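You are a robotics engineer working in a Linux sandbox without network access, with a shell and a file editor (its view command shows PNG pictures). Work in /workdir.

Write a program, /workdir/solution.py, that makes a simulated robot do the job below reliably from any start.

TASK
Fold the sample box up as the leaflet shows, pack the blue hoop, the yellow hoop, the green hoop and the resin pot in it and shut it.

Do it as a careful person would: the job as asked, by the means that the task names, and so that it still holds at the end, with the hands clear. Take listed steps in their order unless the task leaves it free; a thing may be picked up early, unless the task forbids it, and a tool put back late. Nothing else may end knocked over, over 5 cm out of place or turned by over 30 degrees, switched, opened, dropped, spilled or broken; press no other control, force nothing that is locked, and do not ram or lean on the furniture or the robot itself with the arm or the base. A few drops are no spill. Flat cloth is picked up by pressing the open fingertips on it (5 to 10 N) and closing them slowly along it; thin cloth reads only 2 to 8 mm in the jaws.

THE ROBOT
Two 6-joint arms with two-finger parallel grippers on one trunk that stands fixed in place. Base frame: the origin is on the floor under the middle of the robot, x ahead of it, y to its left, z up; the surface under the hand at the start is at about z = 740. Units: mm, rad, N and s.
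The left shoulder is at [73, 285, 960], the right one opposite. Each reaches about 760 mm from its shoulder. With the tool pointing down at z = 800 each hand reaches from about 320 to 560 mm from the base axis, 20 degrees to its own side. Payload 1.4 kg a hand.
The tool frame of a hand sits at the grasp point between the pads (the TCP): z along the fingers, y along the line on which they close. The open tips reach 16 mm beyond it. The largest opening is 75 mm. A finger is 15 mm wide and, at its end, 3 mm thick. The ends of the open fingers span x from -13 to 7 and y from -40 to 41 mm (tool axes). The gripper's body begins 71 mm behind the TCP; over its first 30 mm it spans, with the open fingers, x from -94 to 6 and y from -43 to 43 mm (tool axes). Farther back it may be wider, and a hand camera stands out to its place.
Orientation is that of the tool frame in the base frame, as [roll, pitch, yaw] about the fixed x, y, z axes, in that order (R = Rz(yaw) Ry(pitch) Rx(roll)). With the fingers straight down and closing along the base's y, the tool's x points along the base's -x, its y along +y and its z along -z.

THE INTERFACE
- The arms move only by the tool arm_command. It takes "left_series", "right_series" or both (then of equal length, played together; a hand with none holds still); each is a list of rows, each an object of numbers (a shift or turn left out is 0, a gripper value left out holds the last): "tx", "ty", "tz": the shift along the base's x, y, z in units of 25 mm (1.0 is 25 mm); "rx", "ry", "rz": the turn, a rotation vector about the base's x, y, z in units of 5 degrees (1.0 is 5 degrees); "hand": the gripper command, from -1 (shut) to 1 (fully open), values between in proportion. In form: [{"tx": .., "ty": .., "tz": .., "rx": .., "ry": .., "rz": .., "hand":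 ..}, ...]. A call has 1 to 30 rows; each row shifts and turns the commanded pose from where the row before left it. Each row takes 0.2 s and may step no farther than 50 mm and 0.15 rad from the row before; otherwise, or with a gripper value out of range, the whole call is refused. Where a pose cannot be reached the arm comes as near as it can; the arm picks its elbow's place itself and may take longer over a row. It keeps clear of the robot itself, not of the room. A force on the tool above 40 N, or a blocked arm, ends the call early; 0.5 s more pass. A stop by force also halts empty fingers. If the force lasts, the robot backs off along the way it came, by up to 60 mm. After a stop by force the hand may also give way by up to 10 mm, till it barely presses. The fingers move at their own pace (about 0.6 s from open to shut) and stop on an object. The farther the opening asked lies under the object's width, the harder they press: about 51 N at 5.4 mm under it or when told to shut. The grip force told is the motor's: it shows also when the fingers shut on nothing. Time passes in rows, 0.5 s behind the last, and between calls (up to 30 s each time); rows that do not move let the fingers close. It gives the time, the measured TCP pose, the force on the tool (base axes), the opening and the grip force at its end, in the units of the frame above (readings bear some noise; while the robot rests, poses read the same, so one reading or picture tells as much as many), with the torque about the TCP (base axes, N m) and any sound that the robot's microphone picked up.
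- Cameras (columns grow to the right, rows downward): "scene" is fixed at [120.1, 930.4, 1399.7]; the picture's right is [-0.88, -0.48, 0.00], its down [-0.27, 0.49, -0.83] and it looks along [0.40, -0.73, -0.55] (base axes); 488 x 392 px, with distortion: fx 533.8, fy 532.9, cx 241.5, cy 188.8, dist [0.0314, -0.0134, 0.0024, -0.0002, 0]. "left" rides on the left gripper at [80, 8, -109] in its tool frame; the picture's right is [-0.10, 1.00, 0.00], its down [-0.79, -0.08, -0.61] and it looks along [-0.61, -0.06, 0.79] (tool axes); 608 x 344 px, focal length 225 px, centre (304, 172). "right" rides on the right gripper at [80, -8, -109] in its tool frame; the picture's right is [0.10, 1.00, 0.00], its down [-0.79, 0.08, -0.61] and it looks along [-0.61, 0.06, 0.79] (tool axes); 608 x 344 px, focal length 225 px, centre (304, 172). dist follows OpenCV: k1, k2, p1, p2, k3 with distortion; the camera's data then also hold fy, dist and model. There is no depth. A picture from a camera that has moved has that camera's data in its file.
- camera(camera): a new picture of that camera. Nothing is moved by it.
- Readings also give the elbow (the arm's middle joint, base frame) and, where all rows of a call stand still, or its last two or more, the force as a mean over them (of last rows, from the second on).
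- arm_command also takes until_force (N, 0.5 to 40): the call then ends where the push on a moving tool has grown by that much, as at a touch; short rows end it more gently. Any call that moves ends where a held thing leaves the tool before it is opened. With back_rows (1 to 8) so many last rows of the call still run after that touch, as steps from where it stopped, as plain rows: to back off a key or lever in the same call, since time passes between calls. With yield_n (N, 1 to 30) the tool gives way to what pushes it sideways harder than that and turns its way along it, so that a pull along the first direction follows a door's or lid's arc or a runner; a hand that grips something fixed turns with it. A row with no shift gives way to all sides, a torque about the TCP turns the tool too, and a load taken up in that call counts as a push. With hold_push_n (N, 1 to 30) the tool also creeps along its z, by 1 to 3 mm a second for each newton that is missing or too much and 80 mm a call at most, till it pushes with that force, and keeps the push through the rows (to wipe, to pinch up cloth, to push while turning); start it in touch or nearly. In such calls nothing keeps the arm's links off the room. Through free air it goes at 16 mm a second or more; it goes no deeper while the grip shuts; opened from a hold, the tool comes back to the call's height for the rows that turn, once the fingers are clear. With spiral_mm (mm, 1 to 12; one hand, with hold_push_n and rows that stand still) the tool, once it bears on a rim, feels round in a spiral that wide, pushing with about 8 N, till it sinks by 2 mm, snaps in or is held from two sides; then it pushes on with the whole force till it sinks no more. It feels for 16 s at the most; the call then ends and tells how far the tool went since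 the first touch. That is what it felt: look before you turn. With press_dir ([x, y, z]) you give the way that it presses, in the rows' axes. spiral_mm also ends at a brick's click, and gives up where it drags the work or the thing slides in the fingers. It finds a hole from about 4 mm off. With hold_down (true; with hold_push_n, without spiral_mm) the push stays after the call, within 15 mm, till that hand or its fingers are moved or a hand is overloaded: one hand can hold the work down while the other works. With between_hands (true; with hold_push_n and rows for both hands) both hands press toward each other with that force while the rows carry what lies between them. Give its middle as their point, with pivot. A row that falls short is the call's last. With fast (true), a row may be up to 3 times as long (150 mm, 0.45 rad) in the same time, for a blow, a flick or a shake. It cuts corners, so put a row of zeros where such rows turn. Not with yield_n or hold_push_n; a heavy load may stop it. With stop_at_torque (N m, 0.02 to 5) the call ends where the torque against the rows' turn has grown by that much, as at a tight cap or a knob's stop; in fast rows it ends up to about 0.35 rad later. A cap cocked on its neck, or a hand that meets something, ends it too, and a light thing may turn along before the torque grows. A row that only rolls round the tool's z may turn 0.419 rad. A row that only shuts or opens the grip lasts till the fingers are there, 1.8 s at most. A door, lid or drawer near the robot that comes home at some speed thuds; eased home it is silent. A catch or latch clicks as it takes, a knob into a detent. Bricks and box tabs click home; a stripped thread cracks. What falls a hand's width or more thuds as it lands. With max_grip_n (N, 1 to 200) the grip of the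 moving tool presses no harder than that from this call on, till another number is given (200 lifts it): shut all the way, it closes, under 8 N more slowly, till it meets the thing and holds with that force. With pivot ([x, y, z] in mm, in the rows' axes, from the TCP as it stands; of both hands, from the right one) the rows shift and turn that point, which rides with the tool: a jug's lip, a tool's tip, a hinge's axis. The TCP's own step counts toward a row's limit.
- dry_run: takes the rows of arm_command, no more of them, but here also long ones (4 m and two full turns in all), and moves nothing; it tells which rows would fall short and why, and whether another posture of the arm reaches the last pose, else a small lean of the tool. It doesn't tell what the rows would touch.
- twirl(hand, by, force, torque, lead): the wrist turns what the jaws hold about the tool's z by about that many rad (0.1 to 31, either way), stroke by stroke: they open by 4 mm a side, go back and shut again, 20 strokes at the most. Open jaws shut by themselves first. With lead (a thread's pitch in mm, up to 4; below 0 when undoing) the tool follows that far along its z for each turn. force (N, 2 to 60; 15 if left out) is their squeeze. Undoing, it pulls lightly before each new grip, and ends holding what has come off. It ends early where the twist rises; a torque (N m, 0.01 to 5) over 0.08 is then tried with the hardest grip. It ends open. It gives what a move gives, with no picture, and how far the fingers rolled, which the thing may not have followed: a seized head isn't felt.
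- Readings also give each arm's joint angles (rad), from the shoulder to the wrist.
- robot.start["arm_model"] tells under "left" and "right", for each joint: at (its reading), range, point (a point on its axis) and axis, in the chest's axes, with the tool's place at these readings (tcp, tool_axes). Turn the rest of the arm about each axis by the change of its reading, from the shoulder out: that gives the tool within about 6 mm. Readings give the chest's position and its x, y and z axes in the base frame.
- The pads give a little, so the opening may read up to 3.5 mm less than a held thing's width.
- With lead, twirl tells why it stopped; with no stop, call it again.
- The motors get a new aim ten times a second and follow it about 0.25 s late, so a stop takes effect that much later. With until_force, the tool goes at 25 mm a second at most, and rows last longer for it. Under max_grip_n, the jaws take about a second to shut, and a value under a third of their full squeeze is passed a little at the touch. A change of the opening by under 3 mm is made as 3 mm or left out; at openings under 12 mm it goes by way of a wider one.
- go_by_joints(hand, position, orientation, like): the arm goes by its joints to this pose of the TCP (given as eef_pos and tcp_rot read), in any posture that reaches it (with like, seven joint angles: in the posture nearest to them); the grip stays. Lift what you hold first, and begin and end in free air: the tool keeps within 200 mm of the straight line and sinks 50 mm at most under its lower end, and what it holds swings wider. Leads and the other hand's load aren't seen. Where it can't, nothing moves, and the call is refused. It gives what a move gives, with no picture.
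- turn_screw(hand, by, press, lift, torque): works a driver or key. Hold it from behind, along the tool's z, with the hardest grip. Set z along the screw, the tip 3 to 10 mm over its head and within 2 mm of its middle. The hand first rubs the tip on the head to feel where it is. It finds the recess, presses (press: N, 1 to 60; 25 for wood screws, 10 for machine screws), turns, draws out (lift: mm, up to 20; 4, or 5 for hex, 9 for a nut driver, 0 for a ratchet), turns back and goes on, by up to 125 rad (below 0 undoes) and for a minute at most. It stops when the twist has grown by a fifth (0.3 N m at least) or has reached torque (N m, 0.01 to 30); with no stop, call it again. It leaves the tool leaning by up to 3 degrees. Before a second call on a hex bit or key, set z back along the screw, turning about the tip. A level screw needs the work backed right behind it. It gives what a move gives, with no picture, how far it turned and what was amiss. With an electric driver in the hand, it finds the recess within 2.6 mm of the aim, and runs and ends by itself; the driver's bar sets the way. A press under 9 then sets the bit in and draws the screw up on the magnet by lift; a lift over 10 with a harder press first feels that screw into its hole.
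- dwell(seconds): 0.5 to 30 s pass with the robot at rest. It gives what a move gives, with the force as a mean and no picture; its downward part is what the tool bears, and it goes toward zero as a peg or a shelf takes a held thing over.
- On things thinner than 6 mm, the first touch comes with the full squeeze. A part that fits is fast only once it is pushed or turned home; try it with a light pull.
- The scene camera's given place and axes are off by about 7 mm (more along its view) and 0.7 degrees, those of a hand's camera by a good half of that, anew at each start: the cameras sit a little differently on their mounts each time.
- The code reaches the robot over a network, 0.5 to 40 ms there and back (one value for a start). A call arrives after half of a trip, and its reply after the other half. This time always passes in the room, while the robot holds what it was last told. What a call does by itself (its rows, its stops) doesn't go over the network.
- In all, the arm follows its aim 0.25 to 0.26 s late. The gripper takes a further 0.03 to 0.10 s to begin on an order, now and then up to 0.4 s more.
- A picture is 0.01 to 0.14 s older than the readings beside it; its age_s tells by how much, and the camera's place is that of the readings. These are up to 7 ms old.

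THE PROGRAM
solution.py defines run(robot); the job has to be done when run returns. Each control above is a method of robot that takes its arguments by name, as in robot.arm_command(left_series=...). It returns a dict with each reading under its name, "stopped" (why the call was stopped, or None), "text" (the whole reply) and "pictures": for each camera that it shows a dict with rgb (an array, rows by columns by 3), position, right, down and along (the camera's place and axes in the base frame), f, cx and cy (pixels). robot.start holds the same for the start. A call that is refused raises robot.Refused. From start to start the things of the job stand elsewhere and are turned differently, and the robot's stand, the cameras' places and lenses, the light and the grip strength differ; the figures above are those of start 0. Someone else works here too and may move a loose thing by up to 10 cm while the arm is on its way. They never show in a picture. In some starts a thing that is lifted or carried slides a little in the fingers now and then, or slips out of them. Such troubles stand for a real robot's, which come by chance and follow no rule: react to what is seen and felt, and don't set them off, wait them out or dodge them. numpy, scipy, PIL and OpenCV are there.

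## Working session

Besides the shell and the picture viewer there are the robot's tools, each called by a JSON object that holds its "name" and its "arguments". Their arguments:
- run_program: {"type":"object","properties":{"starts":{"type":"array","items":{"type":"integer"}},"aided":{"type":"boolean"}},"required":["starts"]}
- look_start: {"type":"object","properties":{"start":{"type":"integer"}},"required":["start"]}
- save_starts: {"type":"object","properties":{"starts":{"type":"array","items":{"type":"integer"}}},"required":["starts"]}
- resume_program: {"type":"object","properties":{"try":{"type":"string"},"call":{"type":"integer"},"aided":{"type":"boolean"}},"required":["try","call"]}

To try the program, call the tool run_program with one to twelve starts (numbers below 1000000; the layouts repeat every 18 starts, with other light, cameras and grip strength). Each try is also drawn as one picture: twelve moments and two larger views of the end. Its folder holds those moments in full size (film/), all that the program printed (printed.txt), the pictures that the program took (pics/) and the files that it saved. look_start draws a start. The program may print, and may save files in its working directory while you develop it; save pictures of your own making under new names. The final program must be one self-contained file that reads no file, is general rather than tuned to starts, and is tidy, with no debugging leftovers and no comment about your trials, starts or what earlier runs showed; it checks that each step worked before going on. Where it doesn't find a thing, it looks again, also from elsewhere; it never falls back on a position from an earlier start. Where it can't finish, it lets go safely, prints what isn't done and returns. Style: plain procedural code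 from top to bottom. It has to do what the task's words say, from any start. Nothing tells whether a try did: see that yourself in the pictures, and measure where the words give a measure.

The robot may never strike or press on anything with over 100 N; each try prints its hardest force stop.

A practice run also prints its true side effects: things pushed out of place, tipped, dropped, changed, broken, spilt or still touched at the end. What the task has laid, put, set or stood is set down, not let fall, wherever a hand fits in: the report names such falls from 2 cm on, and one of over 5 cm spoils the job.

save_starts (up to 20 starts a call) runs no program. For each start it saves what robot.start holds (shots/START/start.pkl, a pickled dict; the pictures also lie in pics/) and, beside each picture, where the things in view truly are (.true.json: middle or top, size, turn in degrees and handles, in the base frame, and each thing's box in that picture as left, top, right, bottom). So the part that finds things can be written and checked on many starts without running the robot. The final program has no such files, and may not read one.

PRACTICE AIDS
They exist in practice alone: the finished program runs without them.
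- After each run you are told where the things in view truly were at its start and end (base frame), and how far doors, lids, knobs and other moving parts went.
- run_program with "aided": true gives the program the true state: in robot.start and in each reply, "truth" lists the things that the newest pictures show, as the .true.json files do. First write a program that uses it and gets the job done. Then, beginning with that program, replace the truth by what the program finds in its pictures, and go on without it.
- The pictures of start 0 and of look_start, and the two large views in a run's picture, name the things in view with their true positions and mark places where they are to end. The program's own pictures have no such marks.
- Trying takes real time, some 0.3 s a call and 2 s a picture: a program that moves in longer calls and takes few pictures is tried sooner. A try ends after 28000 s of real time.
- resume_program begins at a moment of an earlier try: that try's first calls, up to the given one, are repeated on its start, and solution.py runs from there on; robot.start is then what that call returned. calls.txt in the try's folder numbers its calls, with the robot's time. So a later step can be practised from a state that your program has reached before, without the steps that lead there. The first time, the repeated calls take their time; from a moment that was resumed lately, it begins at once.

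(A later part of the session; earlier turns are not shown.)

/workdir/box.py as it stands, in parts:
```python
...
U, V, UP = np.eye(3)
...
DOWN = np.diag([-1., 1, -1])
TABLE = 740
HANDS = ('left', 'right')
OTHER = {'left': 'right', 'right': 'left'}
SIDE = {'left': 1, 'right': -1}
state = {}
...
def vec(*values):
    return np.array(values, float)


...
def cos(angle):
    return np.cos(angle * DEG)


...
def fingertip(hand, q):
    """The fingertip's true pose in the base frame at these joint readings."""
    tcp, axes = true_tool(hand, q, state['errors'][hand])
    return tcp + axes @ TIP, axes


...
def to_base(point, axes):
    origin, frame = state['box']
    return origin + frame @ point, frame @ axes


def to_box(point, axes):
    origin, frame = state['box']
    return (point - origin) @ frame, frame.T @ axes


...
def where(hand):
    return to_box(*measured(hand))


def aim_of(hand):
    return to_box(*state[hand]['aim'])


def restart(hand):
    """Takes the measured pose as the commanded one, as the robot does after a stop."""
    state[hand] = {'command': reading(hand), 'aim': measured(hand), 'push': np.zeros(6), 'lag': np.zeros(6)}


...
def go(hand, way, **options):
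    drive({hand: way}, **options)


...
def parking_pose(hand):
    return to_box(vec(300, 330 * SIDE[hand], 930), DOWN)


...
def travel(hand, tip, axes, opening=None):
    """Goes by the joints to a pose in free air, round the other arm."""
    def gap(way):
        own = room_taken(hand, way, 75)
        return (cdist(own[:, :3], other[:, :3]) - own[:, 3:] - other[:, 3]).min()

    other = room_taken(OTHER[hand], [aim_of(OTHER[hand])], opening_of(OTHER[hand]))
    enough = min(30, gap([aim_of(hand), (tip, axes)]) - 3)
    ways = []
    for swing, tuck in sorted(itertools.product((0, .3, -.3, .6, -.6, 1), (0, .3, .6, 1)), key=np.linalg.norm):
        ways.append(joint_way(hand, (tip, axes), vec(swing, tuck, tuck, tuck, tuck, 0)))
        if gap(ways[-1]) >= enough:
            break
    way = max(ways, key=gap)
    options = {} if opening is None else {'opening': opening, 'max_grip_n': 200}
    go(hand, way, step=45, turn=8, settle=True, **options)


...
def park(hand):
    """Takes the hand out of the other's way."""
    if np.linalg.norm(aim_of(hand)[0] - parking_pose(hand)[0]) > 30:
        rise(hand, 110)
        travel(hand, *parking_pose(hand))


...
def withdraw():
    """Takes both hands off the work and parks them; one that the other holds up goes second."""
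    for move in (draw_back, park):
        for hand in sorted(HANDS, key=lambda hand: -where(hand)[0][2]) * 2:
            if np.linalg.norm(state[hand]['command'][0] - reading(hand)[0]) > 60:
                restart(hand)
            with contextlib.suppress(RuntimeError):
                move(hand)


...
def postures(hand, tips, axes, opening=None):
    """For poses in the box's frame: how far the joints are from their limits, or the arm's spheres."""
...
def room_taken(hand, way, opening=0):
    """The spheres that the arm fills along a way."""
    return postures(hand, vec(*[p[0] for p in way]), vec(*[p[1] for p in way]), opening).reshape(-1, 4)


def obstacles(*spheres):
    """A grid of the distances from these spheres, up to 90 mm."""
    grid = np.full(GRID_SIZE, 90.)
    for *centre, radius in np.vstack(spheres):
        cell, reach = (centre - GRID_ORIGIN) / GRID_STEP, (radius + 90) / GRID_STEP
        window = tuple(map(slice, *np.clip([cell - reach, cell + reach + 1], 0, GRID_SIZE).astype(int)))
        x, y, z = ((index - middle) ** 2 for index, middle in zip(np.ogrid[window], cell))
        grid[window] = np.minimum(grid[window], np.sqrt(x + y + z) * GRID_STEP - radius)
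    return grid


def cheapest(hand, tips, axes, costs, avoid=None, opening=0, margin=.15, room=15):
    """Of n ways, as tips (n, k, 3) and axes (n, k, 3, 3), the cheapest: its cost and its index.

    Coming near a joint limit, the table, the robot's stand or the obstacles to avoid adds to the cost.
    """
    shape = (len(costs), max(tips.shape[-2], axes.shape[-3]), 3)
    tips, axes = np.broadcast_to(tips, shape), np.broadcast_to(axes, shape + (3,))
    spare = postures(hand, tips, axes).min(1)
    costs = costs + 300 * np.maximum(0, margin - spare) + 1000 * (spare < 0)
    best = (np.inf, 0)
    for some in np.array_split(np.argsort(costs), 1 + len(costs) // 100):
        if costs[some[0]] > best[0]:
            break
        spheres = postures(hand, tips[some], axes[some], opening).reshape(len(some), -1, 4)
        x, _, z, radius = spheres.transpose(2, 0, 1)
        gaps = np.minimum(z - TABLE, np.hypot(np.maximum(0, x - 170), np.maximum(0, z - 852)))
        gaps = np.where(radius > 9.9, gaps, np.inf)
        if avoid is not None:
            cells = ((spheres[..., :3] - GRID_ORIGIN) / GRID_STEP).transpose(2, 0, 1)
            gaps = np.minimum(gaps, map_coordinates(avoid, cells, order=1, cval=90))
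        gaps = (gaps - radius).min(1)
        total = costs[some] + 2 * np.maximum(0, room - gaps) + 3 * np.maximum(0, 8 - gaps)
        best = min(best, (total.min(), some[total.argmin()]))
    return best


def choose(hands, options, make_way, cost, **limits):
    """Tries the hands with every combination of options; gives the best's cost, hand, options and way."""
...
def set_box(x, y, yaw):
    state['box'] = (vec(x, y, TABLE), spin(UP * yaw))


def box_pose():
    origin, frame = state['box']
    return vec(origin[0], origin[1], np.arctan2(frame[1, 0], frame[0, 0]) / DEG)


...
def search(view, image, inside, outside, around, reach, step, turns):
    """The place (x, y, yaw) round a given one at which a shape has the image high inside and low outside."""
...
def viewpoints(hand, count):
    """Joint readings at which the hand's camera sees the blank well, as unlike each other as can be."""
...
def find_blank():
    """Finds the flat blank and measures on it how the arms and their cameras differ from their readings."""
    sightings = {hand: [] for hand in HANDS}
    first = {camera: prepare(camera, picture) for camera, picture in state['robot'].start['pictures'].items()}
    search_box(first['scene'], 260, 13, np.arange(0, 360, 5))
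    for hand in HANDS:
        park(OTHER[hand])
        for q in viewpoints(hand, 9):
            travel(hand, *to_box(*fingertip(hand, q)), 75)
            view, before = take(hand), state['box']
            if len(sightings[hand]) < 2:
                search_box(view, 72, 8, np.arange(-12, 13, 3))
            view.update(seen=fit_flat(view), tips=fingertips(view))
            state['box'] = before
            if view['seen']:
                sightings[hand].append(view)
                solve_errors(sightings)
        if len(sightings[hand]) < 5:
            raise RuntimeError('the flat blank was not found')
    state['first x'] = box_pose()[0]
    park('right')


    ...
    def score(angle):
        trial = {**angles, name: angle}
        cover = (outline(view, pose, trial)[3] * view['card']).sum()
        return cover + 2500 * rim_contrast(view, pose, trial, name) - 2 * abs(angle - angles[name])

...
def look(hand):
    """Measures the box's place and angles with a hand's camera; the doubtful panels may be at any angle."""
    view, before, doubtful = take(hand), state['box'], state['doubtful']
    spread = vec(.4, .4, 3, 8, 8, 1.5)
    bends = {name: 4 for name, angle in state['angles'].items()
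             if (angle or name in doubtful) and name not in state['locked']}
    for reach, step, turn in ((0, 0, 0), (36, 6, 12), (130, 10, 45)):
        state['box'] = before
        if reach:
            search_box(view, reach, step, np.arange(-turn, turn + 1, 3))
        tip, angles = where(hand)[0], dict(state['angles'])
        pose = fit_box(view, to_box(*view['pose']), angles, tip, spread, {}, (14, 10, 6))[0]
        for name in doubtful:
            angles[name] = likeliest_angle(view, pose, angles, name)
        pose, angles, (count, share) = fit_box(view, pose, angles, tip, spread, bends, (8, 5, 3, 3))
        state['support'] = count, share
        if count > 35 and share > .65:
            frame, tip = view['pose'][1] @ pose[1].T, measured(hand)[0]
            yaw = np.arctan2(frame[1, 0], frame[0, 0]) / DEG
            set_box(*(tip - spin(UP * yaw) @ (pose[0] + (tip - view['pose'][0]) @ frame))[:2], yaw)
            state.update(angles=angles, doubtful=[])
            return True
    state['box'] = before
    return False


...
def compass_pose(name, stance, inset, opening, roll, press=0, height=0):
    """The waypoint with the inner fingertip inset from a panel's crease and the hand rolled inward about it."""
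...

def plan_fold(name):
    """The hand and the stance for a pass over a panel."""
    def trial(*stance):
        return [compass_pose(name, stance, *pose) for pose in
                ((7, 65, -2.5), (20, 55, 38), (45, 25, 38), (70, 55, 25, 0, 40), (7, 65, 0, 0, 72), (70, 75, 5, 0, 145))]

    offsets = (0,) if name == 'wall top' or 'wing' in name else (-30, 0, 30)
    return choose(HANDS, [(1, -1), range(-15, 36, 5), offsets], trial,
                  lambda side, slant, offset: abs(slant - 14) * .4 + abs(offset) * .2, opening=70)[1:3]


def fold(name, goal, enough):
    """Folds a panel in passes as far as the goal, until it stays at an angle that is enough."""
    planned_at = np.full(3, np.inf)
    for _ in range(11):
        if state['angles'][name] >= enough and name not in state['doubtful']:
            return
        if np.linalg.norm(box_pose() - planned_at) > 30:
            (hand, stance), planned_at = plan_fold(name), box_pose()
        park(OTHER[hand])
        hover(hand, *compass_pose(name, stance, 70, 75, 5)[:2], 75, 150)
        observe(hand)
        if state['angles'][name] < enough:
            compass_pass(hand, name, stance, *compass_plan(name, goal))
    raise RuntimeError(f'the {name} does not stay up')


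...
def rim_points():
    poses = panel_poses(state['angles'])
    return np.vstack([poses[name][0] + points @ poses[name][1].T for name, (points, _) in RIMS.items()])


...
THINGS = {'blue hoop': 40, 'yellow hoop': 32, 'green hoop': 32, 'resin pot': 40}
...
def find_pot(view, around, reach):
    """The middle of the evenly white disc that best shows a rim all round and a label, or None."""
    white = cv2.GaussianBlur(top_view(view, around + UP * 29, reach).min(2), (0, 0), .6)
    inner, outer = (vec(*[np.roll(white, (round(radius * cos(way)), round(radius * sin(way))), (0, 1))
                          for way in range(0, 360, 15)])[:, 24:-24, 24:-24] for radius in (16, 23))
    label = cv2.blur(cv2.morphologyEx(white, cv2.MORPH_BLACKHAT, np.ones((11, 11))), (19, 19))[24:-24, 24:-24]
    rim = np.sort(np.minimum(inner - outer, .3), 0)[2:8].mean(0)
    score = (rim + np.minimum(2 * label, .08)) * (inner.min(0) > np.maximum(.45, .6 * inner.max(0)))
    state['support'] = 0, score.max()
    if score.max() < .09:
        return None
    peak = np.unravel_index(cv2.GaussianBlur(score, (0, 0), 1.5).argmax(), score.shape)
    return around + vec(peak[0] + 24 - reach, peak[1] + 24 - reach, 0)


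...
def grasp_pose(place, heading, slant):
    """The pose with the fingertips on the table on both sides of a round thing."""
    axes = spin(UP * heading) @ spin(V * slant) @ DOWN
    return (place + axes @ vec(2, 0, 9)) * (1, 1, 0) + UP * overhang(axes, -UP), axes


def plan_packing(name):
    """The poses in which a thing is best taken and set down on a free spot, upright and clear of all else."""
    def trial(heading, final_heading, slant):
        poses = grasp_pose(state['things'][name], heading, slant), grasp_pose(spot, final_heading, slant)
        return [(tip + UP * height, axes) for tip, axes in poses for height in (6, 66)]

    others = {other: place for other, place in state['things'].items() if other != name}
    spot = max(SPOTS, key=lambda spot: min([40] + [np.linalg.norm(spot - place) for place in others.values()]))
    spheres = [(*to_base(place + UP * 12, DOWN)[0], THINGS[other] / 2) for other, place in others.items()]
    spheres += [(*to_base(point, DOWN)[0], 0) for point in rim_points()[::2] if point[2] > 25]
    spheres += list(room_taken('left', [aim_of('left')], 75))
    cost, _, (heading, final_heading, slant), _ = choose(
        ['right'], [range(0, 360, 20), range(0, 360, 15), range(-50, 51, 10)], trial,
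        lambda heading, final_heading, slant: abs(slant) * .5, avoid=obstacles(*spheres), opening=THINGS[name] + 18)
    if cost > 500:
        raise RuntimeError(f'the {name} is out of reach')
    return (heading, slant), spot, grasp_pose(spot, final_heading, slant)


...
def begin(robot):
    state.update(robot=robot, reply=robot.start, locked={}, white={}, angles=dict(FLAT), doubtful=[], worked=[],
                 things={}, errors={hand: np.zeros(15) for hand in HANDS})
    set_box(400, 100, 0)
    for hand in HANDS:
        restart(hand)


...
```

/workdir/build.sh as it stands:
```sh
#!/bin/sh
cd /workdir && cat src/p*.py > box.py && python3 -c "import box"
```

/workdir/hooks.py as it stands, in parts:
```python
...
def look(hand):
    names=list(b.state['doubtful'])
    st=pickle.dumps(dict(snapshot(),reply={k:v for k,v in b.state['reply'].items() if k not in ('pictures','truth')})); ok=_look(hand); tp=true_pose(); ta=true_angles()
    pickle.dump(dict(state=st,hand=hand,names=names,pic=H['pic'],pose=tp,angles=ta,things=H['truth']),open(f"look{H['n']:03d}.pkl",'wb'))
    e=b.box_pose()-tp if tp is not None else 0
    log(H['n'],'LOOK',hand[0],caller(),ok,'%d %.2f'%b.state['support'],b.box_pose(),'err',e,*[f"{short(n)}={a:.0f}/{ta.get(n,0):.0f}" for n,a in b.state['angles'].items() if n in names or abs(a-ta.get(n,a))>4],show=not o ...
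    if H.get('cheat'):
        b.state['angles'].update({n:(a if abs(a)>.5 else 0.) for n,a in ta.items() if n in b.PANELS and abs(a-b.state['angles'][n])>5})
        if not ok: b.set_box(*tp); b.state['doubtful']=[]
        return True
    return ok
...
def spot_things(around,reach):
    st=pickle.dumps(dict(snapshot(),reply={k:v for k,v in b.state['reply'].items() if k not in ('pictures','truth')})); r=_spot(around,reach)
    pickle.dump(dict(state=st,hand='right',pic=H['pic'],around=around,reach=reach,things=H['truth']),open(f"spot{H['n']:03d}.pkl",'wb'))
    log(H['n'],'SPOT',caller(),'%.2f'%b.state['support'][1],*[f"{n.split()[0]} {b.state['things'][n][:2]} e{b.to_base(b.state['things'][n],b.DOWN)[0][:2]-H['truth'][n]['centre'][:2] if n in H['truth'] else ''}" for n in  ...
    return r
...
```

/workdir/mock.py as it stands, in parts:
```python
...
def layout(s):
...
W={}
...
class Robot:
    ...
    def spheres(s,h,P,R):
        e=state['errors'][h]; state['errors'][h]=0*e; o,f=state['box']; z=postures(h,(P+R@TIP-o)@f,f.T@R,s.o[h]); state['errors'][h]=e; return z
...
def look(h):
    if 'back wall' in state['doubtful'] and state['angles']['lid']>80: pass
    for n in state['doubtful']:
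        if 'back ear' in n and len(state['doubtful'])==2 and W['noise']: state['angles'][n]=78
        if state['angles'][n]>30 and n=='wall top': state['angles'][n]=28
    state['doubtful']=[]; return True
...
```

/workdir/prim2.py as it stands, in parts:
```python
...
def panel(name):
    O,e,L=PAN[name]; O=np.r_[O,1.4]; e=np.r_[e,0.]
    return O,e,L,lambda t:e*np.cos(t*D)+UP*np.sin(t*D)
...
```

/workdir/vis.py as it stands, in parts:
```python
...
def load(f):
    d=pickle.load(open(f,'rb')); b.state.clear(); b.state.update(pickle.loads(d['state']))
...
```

```bash
cd /workdir; python - <<'P'
def sub(f,a,b,n=1):
    s=open('src/'+f).read(); assert s.count(a)>=1,(f,a); open('src/'+f,'w').write(s.replace(a,b))
sub('p1.py','''    """Goes by the joints to a pose in free air, round the other arm."""
    def gap(way):
        own = room_taken(hand, way, 75)
        return (cdist(own[:, :3], other[:, :3]) - own[:, 3:] - other[:, 3]).min()
''','''    """Goes by the joints to a pose in free air, round the other arm and the robot's stand."""
    def gap(way):
        own = room_taken(hand, way, 75)
        from_arm = cdist(own[:, :3], other[:, :3]) - own[:, 3:] - other[:, 3]
        return min(from_arm.min(), (from_stand(own) - own[:, 3]).min() + 15)
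''')
sub('p1.py','''def obstacles(*spheres):''','''def from_stand(spheres):
    """How far the spheres' centres are from the block on which the arms stand."""
    return np.hypot(np.maximum(0, spheres[..., 0] - 170), np.maximum(0, spheres[..., 2] - 852))


def obstacles(*spheres):''')
sub('p1.py','''        x, _, z, radius = spheres.transpose(2, 0, 1)
        gaps = np.minimum(z - TABLE, np.hypot(np.maximum(0, x - 170), np.maximum(0, z - 852)))
        gaps = np.where(radius > 9.9, gaps, np.inf)
''','''        radius = spheres[..., 3]
        gaps = np.minimum(from_stand(spheres), np.where(radius > 9.9, spheres[..., 2] - TABLE, np.inf))
''')
sub('p2.py','''            travel(hand, *to_box(*fingertip(hand, q)), 75)
            view, before''','''            with contextlib.suppress(RuntimeError):
                travel(hand, *to_box(*fingertip(hand, q)), 75)
            view, before''')
sub('p2.py','''        state['support'] = count, share
''','')
sub('p6.py','''    state['support'] = 0, score.max()
''','')
s=open('src/p3.py').read(); i=s.index('def plan_fold'); j=s.index('def fold(')
s=s[:i]+'''def plan_fold(name):
    """The hand and the stance for a pass over a panel. At the front wall, the gripper has to clear the ears."""
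    def trial(*stance):
        return [compass_pose(name, stance, *pose) for pose in poses]

    poses = [(7, 65, -2.5), (20, 55, 38), (7, 65, 0, 0, 72), (70, 75, 5, 0, 145)]
    slants, offsets, left_cost, plans = (25, 30, 35), (0,), 10, []
    if name != 'wall top':
        poses += [(45, 25, 38), (70, 55, 25, 0, 40)]
        slants, offsets, left_cost = range(-15, 36, 5), (0,) if 'wing' in name else (-30, 0, 30), 0
    for hand in HANDS:
        parked = obstacles(room_taken(OTHER[hand], [parking_pose(OTHER[hand])], 75))
        cost, _, stance, _ = choose([hand], [(1, -1), slants, offsets], trial,
                                    lambda side, slant, offset: abs(slant - 14) * .4 + abs(offset) * .2,
                                    avoid=parked, opening=70)
        plans.append((cost + left_cost * (hand == 'left'), hand, stance))
    return min(plans)[1:]


'''+s[j:]
open('src/p3.py','w').write(s)
sub('p6.py','''    """The poses in which a thing is best taken and set down on a free spot, upright and clear of all else."""
''','''    """How a thing is best taken, in a way not yet tried, and set down on a free spot, clear of all else."""
''')
sub('p6.py','''        lambda heading, final_heading, slant: abs(slant) * .5, avoid=obstacles(*spheres), opening=THINGS[name] + 18)
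    if cost > 500:
        raise RuntimeError(f'the {name} is out of reach')
''','''        lambda heading, _, slant: abs(slant) * .5 + 20 * sum(cos(heading - tried) > .9 for tried in headings),
        avoid=obstacles(*spheres), opening=THINGS[name] + 18)
    if cost > 500:
        raise RuntimeError(f'the {name} is out of reach')
    headings.append(heading)
''')
sub('p6.py','''    spheres += list(room_taken('left', [aim_of('left')], 75))
''','''    spheres += list(room_taken('left', [aim_of('left')], 75))
    headings = state['headings'].setdefault(name, [])
''')
sub('p9.py',"things={}, errors","things={}, headings={}, errors")
P
./build.sh; awk 'length>120{print FILENAME":"FNR": "$0}' src/p*.py; python -m pyflakes box.py 2>&1 | head; python - <<'P'
import re
s=open('/workdir/box.py').read()
for n in re.findall(r'^def (\w+)',s,re.M)+re.findall(r'^([A-Z_]+) =',s,re.M):
    if len(re.findall(r'\b'+n+r'\b',s))<2: print('unused',n)
P
cat > t_o.py <<'P'
import pickle,numpy as np,box as b,itertools,glob,sys
from box import *
np.set_printoptions(precision=0,suppress=True,linewidth=200)
d=pickle.load(open('runs/097_start2/spot736.pkl','rb')); state.update(pickle.loads(d['state']),headings={}); state['things'].update({'green hoop':vec(-119,144,0)})
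for k in range(3):
    st,spot,fin=plan_packing('green hoop'); t,a=grasp_pose(state['things']['green hoop'],*st); S=room_taken('right',[(t+UP*6,a)],54); print(st,(from_stand(S)-S[:,3]).min())
d=pickle.load(open('runs/097_start8/look317.pkl','rb')); state.update(pickle.loads(d['state']))
for p in ((442,72,-20),(442,110,-20),(444,158,-20),(440,178,-20),(450,185,-17),(471,172,-16)):
    set_box(*p); print(p,plan_fold('wall top'))
P
python t_o.py; cat > t_p.py <<'P'
import mock,box as b,numpy as np,sys
from box import *
for s in range(int(sys.argv[1]),18,2):
    pose,bd,th=mock.layout(s); R=mock.Robot(); begin(R); set_box(*pose); mock.W.update(rec={},step='v')
    for h in HANDS: restart(h)
    for h in HANDS:
        park(OTHER[h])
        for q in viewpoints(h,9): travel(h,*to_box(*fingertip(h,q)),75)
    v=np.array(list(mock.W['rec'].values())).min(0); print(s,'joint %.2f arms %.0f body %.0f all %.0f'%tuple(v))
P
python t_p.py 0 > m1.txt & python t_p.py 1 > m2.txt; wait; paste m1.txt m2.txt
```

```text
src/p4.py:44:     raised = {sign: state['angles'][side + ' side'] for side, sign in SIDE.items() if state['angles'][side + ' side'] > 45}
src/p4.py:225:     go(hand, [(way[-1][0] + UP * 30, axes), (middle + V * side * 76 + UP * 30, axes), (middle + V * side * 76, axes)], step=15)
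src/p5.py:37:         way.append((finger - end * axes[:, 1] * (opening / 2 + 1), axes, normal * np.interp(total, (140, 185), (1.5, 7)),
python3.13: No module named pyflakes
unused run
(20, -40) 9.017840322287515
(60, -30) 5.8768824521299745
(240, 10) 9.409039585023965
(442, 72, -20) ('right', (1, 25, 0))
(442, 110, -20) ('right', (1, 25, 0))
(444, 158, -20) ('right', (1, 35, 0))
(440, 178, -20) ('left', (1, 25, 0))
(450, 185, -17) ('left', (1, 25, 0))
(471, 172, -16) ('left', (-1, 25, 0))
0 joint 0.11 arms 77 body 21 all 44	1 joint 0.13 arms 56 body 31 all 30
2 joint 0.11 arms 81 body 23 all 58	3 joint 0.11 arms 76 body 50 all 34
4 joint 0.12 arms 99 body 33 all 95	5 joint 0.14 arms 67 body 16 all 44
6 joint 0.11 arms 78 body 18 all 25	7 joint 0.12 arms 63 body 22 all 13
8 joint 0.11 arms 74 body 51 all 28	9 joint 0.11 arms 64 body 29 all 30
10 joint 0.13 arms 58 body 20 all 30	11 joint 0.16 arms 80 body 21 all 49
12 joint 0.12 arms 41 body 12 all 25	13 joint 0.11 arms 95 body 31 all 39
14 joint 0.09 arms 78 body 26 all 43	15 joint 0.16 arms 63 body 28 all 29
16 joint 0.13 arms 83 body 70 all 35	17 joint 0.12 arms 99 body 24 all 67
```

```bash
cd /workdir; cat > t_q.py <<'P'
import pickle,numpy as np,box as b,itertools,glob,sys
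from box import *
np.set_printoptions(precision=0,suppress=True,linewidth=200)
d=pickle.load(open('runs/097_start2/spot736.pkl','rb')); state.update(pickle.loads(d['state']),headings={})
print(state['things'],box_pose()); out=[]
rim=np.array([to_base(p,DOWN)[0] for p in rim_points() if p[2]>25])
for h,s in itertools.product(range(0,360,10),range(-50,51,5)):
    t,a=grasp_pose(vec(-119,142,0),h,s); w=[(t+UP*z,a) for z in (6,66)]
    S=room_taken('right',w,50); sp=postures('right',vec(*[p[0] for p in w]),vec(*[p[1] for p in w])).min()
    if sp>.02: out.append((round((from_stand(S)-S[:,3]).min()),h,s,round(sp,2),round((cdist(S[:,:3],rim)-S[:,3:]).min()),round((np.linalg.norm(S[:,:3]-to_base(state['things']['resin pot']+UP*12,DOWN)[0],axis=1)-S[:,3]-20).min())))
for o in sorted(out)[::-1][:24]: print(o)
P
python t_q.py
```

```text
{'blue hoop': array([-9., 49.,  0.]), 'yellow hoop': array([-10., -57.,   0.]), 'green hoop': array([-124.,  140.,    0.]), 'resin pot': array([-127.,   64.,    0.])} [365.  51.  91.]
(49, 270, 50, np.float64(0.07), -24, -2)
(49, 270, 45, np.float64(0.16), -16, -2)
(49, 270, 40, np.float64(0.25), -1, -1)
(49, 270, 35, np.float64(0.33), -4, 2)
(45, 260, 50, np.float64(0.19), 5, 0)
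(45, 260, 45, np.float64(0.27), 6, 0)
(45, 260, 40, np.float64(0.35), 14, 1)
(45, 260, 35, np.float64(0.42), 17, 4)
(44, 280, 45, np.float64(0.07), -16, -15)
(44, 280, 40, np.float64(0.16), -14, -13)
(44, 280, 35, np.float64(0.25), -16, -8)
(41, 250, 50, np.float64(0.32), 27, -13)
(41, 250, 45, np.float64(0.39), 27, -13)
(41, 250, 40, np.float64(0.46), 27, -11)
(40, 290, 40, np.float64(0.09), -6, -19)
(40, 290, 35, np.float64(0.19), -8, -13)
(40, 290, 30, np.float64(0.28), -6, -7)
(40, 280, 30, np.float64(0.34), -9, -3)
(40, 270, 30, np.float64(0.41), -2, 6)
(40, 260, 30, np.float64(0.49), 18, 7)
(40, 250, 35, np.float64(0.53), 28, -7)
(40, 250, 30, np.float64(0.59), 27, -2)
(37, 240, 50, np.float64(0.46), 35, -21)
(37, 240, 45, np.float64(0.53), 34, -26)
```

```bash
cd /workdir; python - <<'P'
def sub(f,a,b,n=1):
    s=open('src/'+f).read(); assert s.count(a)==1,(f,a); open('src/'+f,'w').write(s.replace(a,b))
sub('p1.py','''        radius = spheres[..., 3]
        gaps = np.minimum(from_stand(spheres), np.where(radius > 9.9, spheres[..., 2] - TABLE, np.inf))
''','''        radius, gaps = spheres[..., 3], from_stand(spheres)
        gaps = np.where(radius > 9.9, np.minimum(gaps, spheres[..., 2] - TABLE), gaps - 8)
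''')
sub('p4.py','''    raised = {sign: state['angles'][side + ' side'] for side, sign in SIDE.items() if state['angles'][side + ' side'] > 45}
''','''    sides = {sign: state['angles'][side + ' side'] for side, sign in SIDE.items()}
    raised = {sign: angle for sign, angle in sides.items() if angle > 45}
''')
sub('p4.py','''    go(hand, [(way[-1][0] + UP * 30, axes), (middle + V * side * 76 + UP * 30, axes), (middle + V * side * 76, axes)], step=15)
''','''    astride = middle + V * side * 76
    go(hand, [(way[-1][0] + UP * 30, axes), (astride + UP * 30, axes), (astride, axes)], step=15)
''')
sub('p5.py','''        way.append((finger - end * axes[:, 1] * (opening / 2 + 1), axes, normal * np.interp(total, (140, 185), (1.5, 7)),
                    opening))
''','''        push = normal * np.interp(total, (140, 185), (1.5, 7))
        way.append((finger - end * axes[:, 1] * (opening / 2 + 1), axes, push, opening))
''')
P
./build.sh; awk 'length>120' box.py; python t_o.py | head -3; grep -n "support'\]\|truth\|print(\|open(" box.py
sed -i "s/^LIM=15/LIM=12/; s/if 'back ear' in n and len(state\['doubtful'\])==2 and W\['noise'\]/if False/" mock.py
(python mock.py 1 0 1 2 3 4 5 6 7 8 > m1.txt & python mock.py 1 9 10 11 12 13 14 15 16 17 > m2.txt; wait); cat m1.txt m2.txt | cut -c1-150
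```

```text
(40, -40) 13.015717987021834
(220, 10) 12.685338871636702
(320, 10) 13.188716564700457
1782:            print(f'Not done: {", ".join(left_to_do)}; {problem}.')
0 [375.  17.  10.] [383.  79.  -9.] [450.  74. -16.] [450.  74. -16.] [367. -13.  88.] 973s 515 calls cpu 10
1 [420. 187.  -6.] [388. 108.  -7.] [442. 112. -23.] [442. 112. -23.] [359.  44.  88.] 943s 502 calls cpu 10
2 [311. 146.  -2.] [394.  85. -10.] [444.  73. -24.] [444.  73. -24.] [368.  63.  89.] 972s 517 calls cpu 9
3 [456. 174.  13.] [391. 126.  -6.] [448. 126. -21.] [448. 126. -21.] [366.  51.  90.] 958s 509 calls cpu 8
4 [332.  39.  -5.] [389.  77. -10.] [437.  63. -21.] [437.  63. -21.] [363. -18.  90.] 941s 503 calls cpu 9
5 [360. 105. -37.] [385.  73. -10.] [446.  67. -25.] [446.  67. -25.] [358.  20.  91.] 933s 502 calls cpu 9
6 [258. 192.   4.] [396. 105.  -8.] [430.  92. -20.] [430.  92. -20.] [375.  62.  93.] 954s 516 calls cpu 9
7 [411. 194.  15.] [398.  74. -10.] [438.  71. -22.] [438.  71. -22.] [360.  20.  89.] 956s 511 calls cpu 9
8 [473. 239.   0.] [397. 127. -10.] [443. 169. -23.] [443. 169. -23.] [402.   4.  88.] 962s 510 calls cpu 9
9 [417. 118.  -6.] [384. 105.  -6.] [443. 121. -19.] [443. 121. -19.] [370.  27.  91.] 946s 510 calls cpu 10
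10 [343. 108.  -3.] [395.  66.  -7.] [440.  79. -19.] [440.  79. -19.] [374.  13.  93.] 957s 517 calls cpu 10
11 [323.  63.  14.] [380.  68.  -8.] [449.  63. -16.] [449.  63. -16.] [366. -25.  88.] 943s 504 calls cpu 9
     raise_sides:compass_pass<fold<raise_sides joint 0.38 arms 99/99 body 1
12 [316. 181.  13.] [380. 101. -10.] [444.  71. -19.] [444.  71. -19.] [363.  63.  91.] 960s 516 calls cpu 9
13 [451. 137.   7.] [385. 128.  -9.] [438. 116. -19.] [438. 116. -19.] [371. 106.  92.] 953s 508 calls cpu 9
     roll_front_w:roll_front_wall joint 0.12 arms 56/56 body 2
14 [459.  78.  -2.] [378.  60.  -6.] [435.  71. -21.] [435.  71. -21.] [375.   9.  87.] 955s 516 calls cpu 9
15 [352.  97.   7.] [392.  64.  -8.] [440.  64. -20.] [440.  64. -20.] [372.  39.  87.] 973s 518 calls cpu 9
16 [495. 138.   9.] [414.  69.  -9.] [437.  73. -21.] [437.  73. -21.] [417.  10.  92.] 946s 510 calls cpu 9
17 [396.  63.  12.] [395.  79.  -9.] [452.  59. -19.] [452.  59. -19.] [361. -23.  91.] 925s 501 calls cpu 8
```

```bash
cd /workdir; for s in 0 3 11 17; do echo == $s; grep -E "SPOT" runs/097_start$s/log.txt | tail -1 | cut -c1-220; grep LOOK runs/097_start$s/log.txt | tail -1 | cut -c1-160; done; grep -E "^(549|550) " runs/097_start23/log.txt | cut -c1-330; grep -c compass_pass:1015 runs/097_start*/log.txt | tr '\n' ' '; python - <<'P'
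import glob,re
for f in sorted(glob.glob('/workdir/runs/097_start*/log.txt')):
    n={}
    for l in open(f):
        if l.startswith('SAVED'): step=l.split()[1]
        m=re.search(r'LOOK . observe:\d+<fold:.*err \[.*?\] (\w+)=',l)
        if m: n[m[1]]=n.get(m[1],0)+1
    print(f[14:26],n)
P
```

```text
== 0
711 SPOT pack:1574<attempt:1753 0.38 blue [-9.6 49. ] e[12.8 -1.2] yellow [-10.8 -48.8] e[15.6  0.2] green [36.1 31.3] e[12.2 -0.3] resin [ 37. -37.] e[12.5 -2. ]
755 LOOK l close_lid:1710<shut_lid:1724 True 237 0.98 [375.4 -35.   88.1] err [-3.8 -0.2  0.3] bw=87/88 l=93/94 lf=55/86 lbe=84/90
== 3
643 SPOT pack:1574<attempt:1753 0.38 blue [-6.3 43.7] e[13.6  0.9] yellow [ -8.7 -48.4] e[15.6  1.6] green [29.9 33. ] e[13.1  0.9] resin [ 35. -38.] e[13.4  0.2]
688 LOOK l close_lid:1710<shut_lid:1724 True 243 1.00 [365.1  47.6  93.4] err [-3.3 -0.3 -0.5] bw=106/88 l=78/94 lf=55/86
== 11
778 SPOT pack:1574<attempt:1753 0.38 blue [-9.  48.2] e[ -3.5 -13.7] yellow [-12.4 -51.5] e[ -1.1 -15.1] green [29.1 29. ] e[ -1.7 -13.7] resin [ 34. -38.] e[ -1.6 -16.5]
822 LOOK l close_lid:1710<shut_lid:1724 True 245 1.00 [340.8 -58.   93.4] err [-4.7  1.4 -0.3] bw=89/87 l=90/92 lf=52/87
== 17
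738 SPOT pack:1574<attempt:1753 0.38 blue [-12.4  52.3] e[-0.8  4.2] yellow [-10.8 -48.8] e[2.2 7.4] green [41.1 32.6] e[-1.5  6.2] resin [ 37. -32.] e[-0.8  6.8]
782 LOOK l close_lid:1710<shut_lid:1724 True 247 1.00 [359.  -37.1  89. ] err [-4.3 -2.4 -0.3] wt=90/79 iw=90/100 bw=88/87 l=90/92 lf=54/88 lbe=83/89
549 971s compass_pass:1025<fold:1059 L 8 [191.1  63.1  14.7] e [ 0.5  0.5 -3.2] F [ 0. -2. 22.] o61.5 g0 | fw=89 iw=88 lbe=89 lfe=90 lw=89 ls=90 rbe=86 rfe=90 rs=90 wt=91 tab(-61.5,0.0) 
550 973s compass_pass:1025<fold:1059 L 7 [191.1  55.7  16.3] e [ -7.4 -48.   -1.6] F [ 1.  4. -1.] o55.0 g1 | fw=89 iw=88 lbe=89 lfe=90 lw=102 ls=90 rbe=86 rfe=90 rs=90 wt=91 tab(-61.5,0.0) stopped in row 6 (left hand): the force on the tool passed its limit at 59 N (the readings
runs/097_start0/log.txt:23 runs/097_start11/log.txt:30 runs/097_start12/log.txt:0 runs/097_start13/log.txt:25 runs/097_start15/log.txt:30 runs/097_start17/log.txt:28 runs/097_start2/log.txt:31 runs/097_start23/log.txt:32 runs/097_start24/log.txt:26 runs/097_start3/log.txt:23 runs/097_start7/log.txt:28 runs/097_start8/log.txt:16 097_start0/l {'ls': 4, 'rs': 3, 'wt': 4, 'lw': 5, 'rw': 4, 'lf': 3}
097_start11/ {'ls': 7, 'rs': 6, 'wt': 4, 'lw': 5, 'rw': 5, 'lf': 3}
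097_start12/ {}
097_start13/ {'ls': 3, 'rs': 4, 'wt': 21}
097_start15/ {'ls': 4, 'rs': 7, 'wt': 22}
097_start17/ {'ls': 4, 'rs': 4, 'wt': 23}
097_start2/l {'ls': 5, 'rs': 4, 'wt': 25}
097_start23/ {'ls': 4, 'rs': 4, 'wt': 5, 'lw': 8, 'rw': 7, 'lf': 3}
097_start24/ {'ls': 4, 'rs': 5, 'rfe': 1, 'wt': 20}
097_start3/l {'ls': 3, 'rs': 4, 'wt': 19}
097_start7/l {'ls': 3, 'rs': 5, 'wt': 23}
097_start8/l {'ls': 4, 'rs': 4, 'wt': 8}
```

View /workdir/runs/097_start17/film.png

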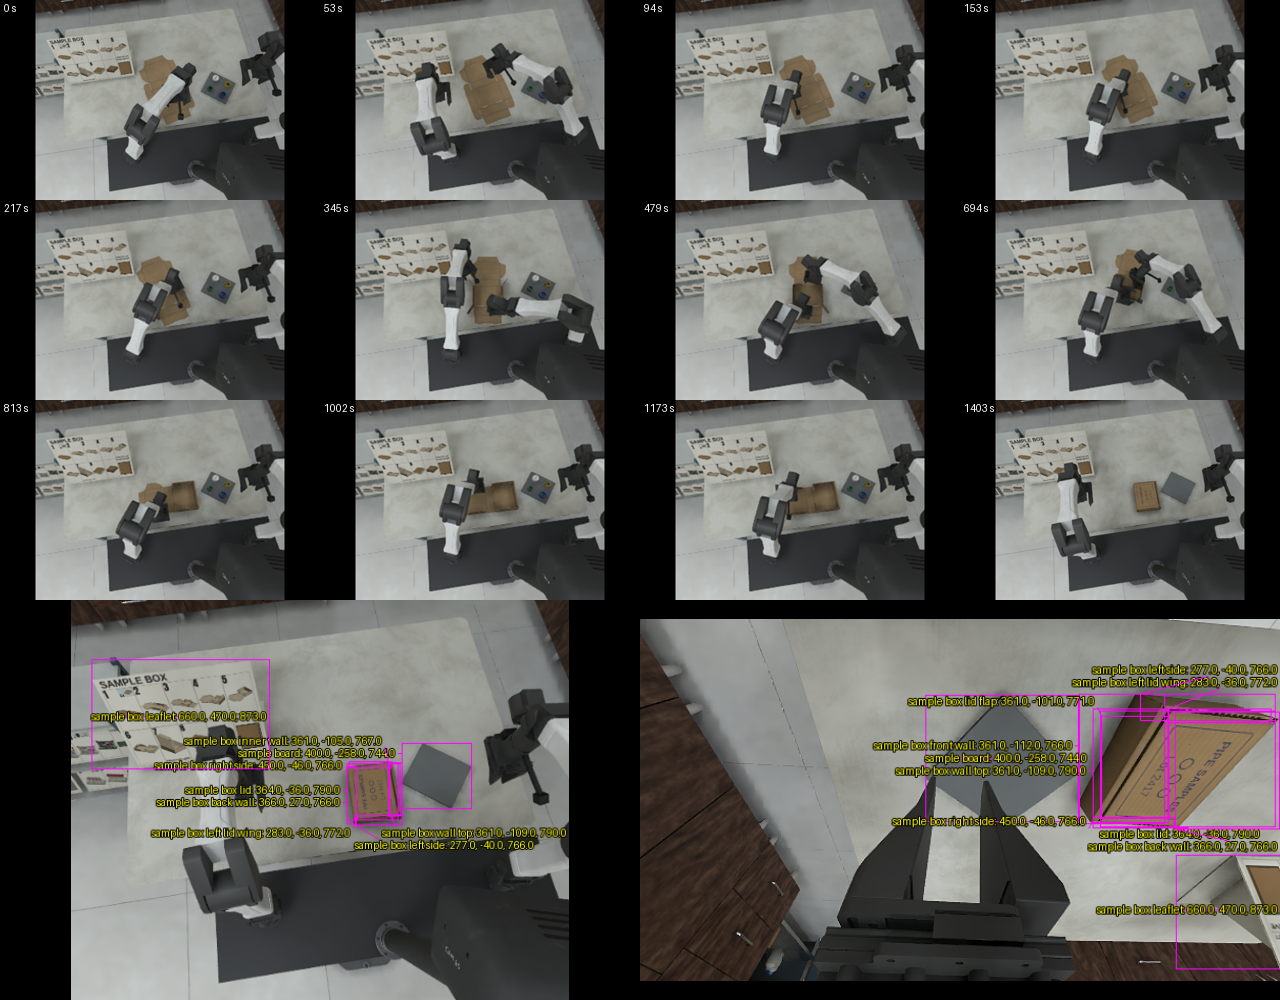

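```bash
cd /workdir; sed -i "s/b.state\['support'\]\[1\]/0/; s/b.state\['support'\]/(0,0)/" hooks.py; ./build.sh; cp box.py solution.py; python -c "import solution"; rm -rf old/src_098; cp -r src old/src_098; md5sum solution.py
```

```text
627de3f6585726cf7f928386b52b9230  solution.py
```

{"name": "run_program", "arguments": {"starts": [1819,1820,1822,1823,1824,1826,1827,1828,1830,1831,1832,1834], "aided": false}}

```text
start 1819: the program ran to its end; ended at 1303 s after 719 calls; force stops 1, the hardest at 42 N; side effects: none; picture: runs/098_start1819/film.png
truly, at the start (base frame, mm): sample box middle [420.0, 187.0, 741.0], turned -96.0 degrees; blue hoop middle [488.0, -95.0, 758.0], turned -114.0 degrees; sample box inside top [422.0, 187.0, 743.0], turned -96.0 degrees; yellow hoop middle [455.0, -168.0, 758.0], turned -114.0 degrees; green hoop middle [564.0, -130.0, 758.0], turned -114.0 degrees; resin pot middle [531.0, -202.0, 759.0], turned -114.0 degrees; sample box right front ear middle [314.0, 87.0, 741.0], turned to -0.0 degrees (shut 90.0, open 0.0); sample box front wall middle [327.0, 197.0, 741.0], turned to -0.0 degrees (shut 90.0, open 0.0); sample board middle [509.0, -149.0, 744.0], turned -114.0 degrees; sample box right side middle [408.0, 77.0, 741.0], turned to 0.0 degrees (shut 90.0, open 0.0); sample box wall top middle [300.0, 200.0, 741.0], turned to -0.0 degrees (shut 90.0, open 0.0); sample box inner wall middle [273.0, 203.0, 741.0], turned to -0.0 degrees (shut 90.0, open 0.0); sample box right back ear middle [500.0, 68.0, 741.0], turned to 0.0 degrees (shut 90.0, open 0.0); sample box left front ear middle [337.0, 307.0, 741.0], turned to -0.0 degrees (shut 90.0, open 0.0); sample box back wall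 middle [513.0, 178.0, 741.0], turned to -0.0 degrees (shut 90.0, open 0.0); sample box left side middle [431.0, 297.0, 741.0], turned to 0.0 degrees (shut 90.0, open 0.0)
truly, at the end (base frame, mm): sample box inside top [333.0, 28.0, 743.0], turned 4.0 degrees; sample box back wall middle [329.0, 96.0, 766.0], turned to 87.5 degrees (shut 90.0, open 0.0); sample box wall top middle [337.0, -40.0, 790.0], turned to 79.7 degrees (shut 90.0, open 0.0); sample box front wall middle [337.0, -43.0, 766.0], turned to 89.5 degrees (shut 90.0, open 0.0); sample box inner wall middle [337.0, -36.0, 767.0], turned to 99.3 degrees (shut 90.0, open 0.0); sample box lid middle [333.0, 33.0, 788.0], turned to 94.0 degrees (shut 90.0, open 0.0); sample board middle [510.0, -148.0, 744.0], turned -114.0 degrees; sample box left lid wing middle [252.0, 25.0, 770.0], turned to 93.9 degrees (shut 90.0, open 0.0); sample box left side middle [247.0, 20.0, 766.0], turned to 89.5 degrees (shut 90.0, open 0.0); sample box right side middle [420.0, 31.0, 766.0], turned to 89.6 degrees (shut 90.0, open 0.0)
truly, parts that move: sample box right front ear turns from 90 (shut) to 0 (open) degrees: -0 at the start, -31.6 to 170.5 on the way, 89.6 at the end; sample box front wall turns from 90 (shut) to 0 (open) degrees: -0 at the start, -0.1 to 91.5 on the way, 89.5 at the end; sample box right side turns from 90 (shut) to 0 (open) degrees: 0 at the start, 0 to 148.9 on the way, 89.6 at the end; sample box wall top turns from 90 (shut) to 0 (open) degrees: -0 at the start, -0 to 80.5 on the way, 79.7 at the end; sample box inner wall turns from 90 (shut) to 0 (open) degrees: -0 at the start, -1.2 to 109.1 on the way, 99.3 at the end; sample box right back ear turns from 90 (shut) to 0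 (open) degrees: 0 at the start, -31.6 to 170.1 on the way, 89.4 at the end; sample box left front ear turns from 90 (shut) to 0 (open) degrees: -0 at the start, -72 to 170.8 on the way, 89.6 at the end; sample box back wall turns from 90 (shut) to 0 (open) degrees: -0 at the start, -0.7 to 90.5 on the way, 87.5 at the end

start 1820: the program ran to its end; ended at 1375 s after 767 calls; force stops 1, the hardest at 40 N; side effects: none; picture: runs/098_start1820/film.png
truly, at the start (base frame, mm): sample box middle [311.0, 146.0, 741.0], turned -92.0 degrees; blue hoop middle [232.0, -150.0, 758.0], turned -1.0 degrees; sample box inside top [312.0, 146.0, 743.0], turned -92.0 degrees; yellow hoop middle [312.0, -151.0, 758.0], turned -1.0 degrees; green hoop middle [233.0, -66.0, 758.0], turned -1.0 degrees; resin pot middle [313.0, -67.0, 759.0], turned -1.0 degrees; sample box right side middle [307.0, 35.0, 741.0], turned to 0.0 degrees (shut 90.0, open 0.0); sample board middle [272.0, -108.0, 744.0], turned -1.0 degrees; sample box right front ear middle [212.0, 39.0, 741.0], turned to -0.0 degrees (shut 90.0, open 0.0); sample box front wall middle [217.0, 149.0, 741.0], turned to -0.0 degrees (shut 90.0, open 0.0); sample box wall top middle [190.0, 150.0, 741.0], turned to -0.0 degrees (shut 90.0, open 0.0); sample box inner wall middle [163.0, 151.0, 741.0], turned to 0.0 degrees (shut 90.0, open 0.0); sample box right back ear middle [400.0, 33.0, 741.0], turned to 0.0 degrees (shut 90.0, open 0.0); sample box back wall middle [404.0, 143.0, 741.0], turned to -0.0 degrees (shut 90.0, open 0.0); sample box left side middle [314.0, 257.0, 741.0], turned to 0.0 degrees (shut 90.0, open 0.0); sample box left front ear middle [219.0, 259.0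, 741.0], turned to -0.0 degrees (shut 90.0, open 0.0)
truly, at the end (base frame, mm): sample box middle [365.0, 46.0, 741.0], turned 1.0 degrees; sample box back wall middle [364.0, 116.0, 766.0], turned to 87.3 degrees (shut 90.0, open 0.0); sample board middle [271.0, -119.0, 744.0], turned 0.0 degrees; sample box lid middle [365.0, 53.0, 790.0], turned to 91.9 degrees (shut 90.0, open 0.0); sample box left lid wing middle [283.0, 48.0, 772.0], turned to 90.2 degrees (shut 90.0, open 0.0); sample box left side middle [278.0, 44.0, 766.0], turned to 89.1 degrees (shut 90.0, open 0.0); sample box wall top middle [367.0, -20.0, 790.0], turned to 84.2 degrees (shut 90.0, open 0.0); sample box front wall middle [367.0, -23.0, 766.0], turned to 89.4 degrees (shut 90.0, open 0.0); sample box right side middle [452.0, 48.0, 766.0], turned to 89.5 degrees (shut 90.0, open 0.0); sample box inner wall middle [367.0, -16.0, 767.0], turned to 94.9 degrees (shut 90.0, open 0.0); sample box lid flap middle [367.0, -12.0, 772.0], turned to 87.6 degrees (shut 90.0, open 0.0); sample box leaflet middle [602.0, 587.0, 873.0], turned -91.0 degrees
truly, parts that move: sample box right side turns from 90 (shut) to 0 (open) degrees: 0 at the start, 0 to 155.7 on the way, 89.5 at the end; sample box right front ear turns from 90 (shut) to 0 (open) degrees: -0 at the start, -56.8 to 170.2 on the way, 89.6 at the end; sample box front wall turns from 90 (shut) to 0 (open) degrees: -0 at the start, -0.1 to 91 on the way, 89.4 at the end; sample box wall top turns from 90 (shut) to 0 (open) degrees: -0 at the start, -0 to 95.2 on the way, 84.2 at the end; sample box inner wall turns from 90 (shut) to 0 (open) degrees: 0 at the start, 0 to 103.5 on the way, 94.9 at the end; sample box right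 back ear turns from 90 (shut) to 0 (open) degrees: 0 at the start, -56.7 to 171.7 on the way, 89.4 at the end; sample box back wall turns from 90 (shut) to 0 (open) degrees: -0 at the start, -1.7 to 90.5 on the way, 87.3 at the end; sample box left side turns from 90 (shut) to 0 (open) degrees: 0 at the start, 0 to 151.3 on the way, 89.1 at the end

start 1822: the program ran to its end; ended at 1215 s after 674 calls; force stops 0; side effects: none; picture: runs/098_start1822/film.png
truly, at the start (base frame, mm): sample box middle [332.0, 39.0, 741.0], turned -95.0 degrees; blue hoop middle [453.0, -250.0, 758.0], turned 150.0 degrees; sample box inside top [333.0, 38.0, 743.0], turned -95.0 degrees; yellow hoop middle [384.0, -210.0, 758.0], turned 150.0 degrees; green hoop middle [411.0, -323.0, 758.0], turned 150.0 degrees; resin pot middle [342.0, -282.0, 759.0], turned 150.0 degrees; sample box front wall middle [239.0, 47.0, 741.0], turned to -0.0 degrees (shut 90.0, open 0.0); sample box wall top middle [211.0, 50.0, 741.0], turned to -0.0 degrees (shut 90.0, open 0.0); sample box right front ear middle [227.0, -63.0, 741.0], turned to -0.0 degrees (shut 90.0, open 0.0); sample box right side middle [321.0, -72.0, 741.0], turned to 0.0 degrees (shut 90.0, open 0.0); sample box inner wall middle [185.0, 52.0, 741.0], turned to 0.0 degrees (shut 90.0, open 0.0); sample box back wall middle [424.0, 30.0, 741.0], turned to -0.0 degrees (shut 90.0, open 0.0); sample box left front ear middle [247.0, 157.0, 741.0], turned to -0.0 degrees (shut 90.0, open 0.0); sample box left side middle [342.0, 149.0, 741.0], turned to 0.0 degrees (shut 90.0, open 0.0); sample box right back ear middle [414.0, -80.0, 741.0], turned to 0.0 degrees (shut 90.0, open 0.0);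 sample box left back ear middle [434.0, 140.0, 741.0], turned to 0.0 degrees (shut 90.0, open 0.0)
truly, at the end (base frame, mm): sample board middle [398.0, -266.0, 744.0], turned 150.0 degrees; sample box wall top middle [368.0, -93.0, 790.0], turned to 84.7 degrees (shut 90.0, open 0.0); sample box front wall middle [368.0, -97.0, 766.0], turned to 89.4 degrees (shut 90.0, open 0.0); sample box inner wall middle [368.0, -90.0, 766.0], turned to 94.4 degrees (shut 90.0, open 0.0); sample box lid flap middle [368.0, -85.0, 768.0], turned to 86.2 degrees (shut 90.0, open 0.0); sample box back wall middle [369.0, 43.0, 766.0], turned to 87.4 degrees (shut 90.0, open 0.0); sample box lid middle [369.0, -20.0, 788.0], turned to 93.5 degrees (shut 90.0, open 0.0); sample box left side middle [282.0, -27.0, 766.0], turned to 89.3 degrees (shut 90.0, open 0.0); sample box left lid wing middle [288.0, -22.0, 770.0], turned to 93.5 degrees (shut 90.0, open 0.0); sample box leaflet middle [630.0, 429.0, 873.0], turned -86.0 degrees; sample box right lid wing middle [449.0, -23.0, 770.0], turned to 94.9 degrees (shut 90.0, open 0.0); sample box right side middle [455.0, -28.0, 766.0], turned to 89.9 degrees (shut 90.0, open 0.0)
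truly, parts that move: sample box front wall turns from 90 (shut) to 0 (open) degrees: -0 at the start, -0.1 to 91.4 on the way, 89.4 at the end; sample box wall top turns from 90 (shut) to 0 (open) degrees: -0 at the start, -0 to 84.9 on the way, 84.7 at the end; sample box right front ear turns from 90 (shut) to 0 (open) degrees: -0 at the start, -47 to 170.2 on the way, 89.6 at the end; sample box right side turns from 90 (shut) to 0 (open) degrees: 0 at the start, 0 to 153.1 on the way, 89.9 at the end; sample box inner wall turns from 90 (shut) to 0 (open) degrees: 0 at the start, 0 to 122.6 on the way, 94.4 at the end; sample box back wall turns from 90 (shut) to 0 (open) degrees: -0 at the start, -0.6 to 90.5 on the way, 87.4 at the end; sample box left front ear turns from 90 (shut) to 0 (open) degrees: -0 at the start, -71.4 to 170.5 on the way, 89.6 at the end; sample box left side turns from 90 (shut) to 0 (open) degrees: 0 at the start, 0 to 160.1 on the way, 89.3 at the end

start 1823: the program ran to its end; ended at 1225 s after 674 calls; force stops 0; side effects: none; picture: runs/098_start1823/film.png
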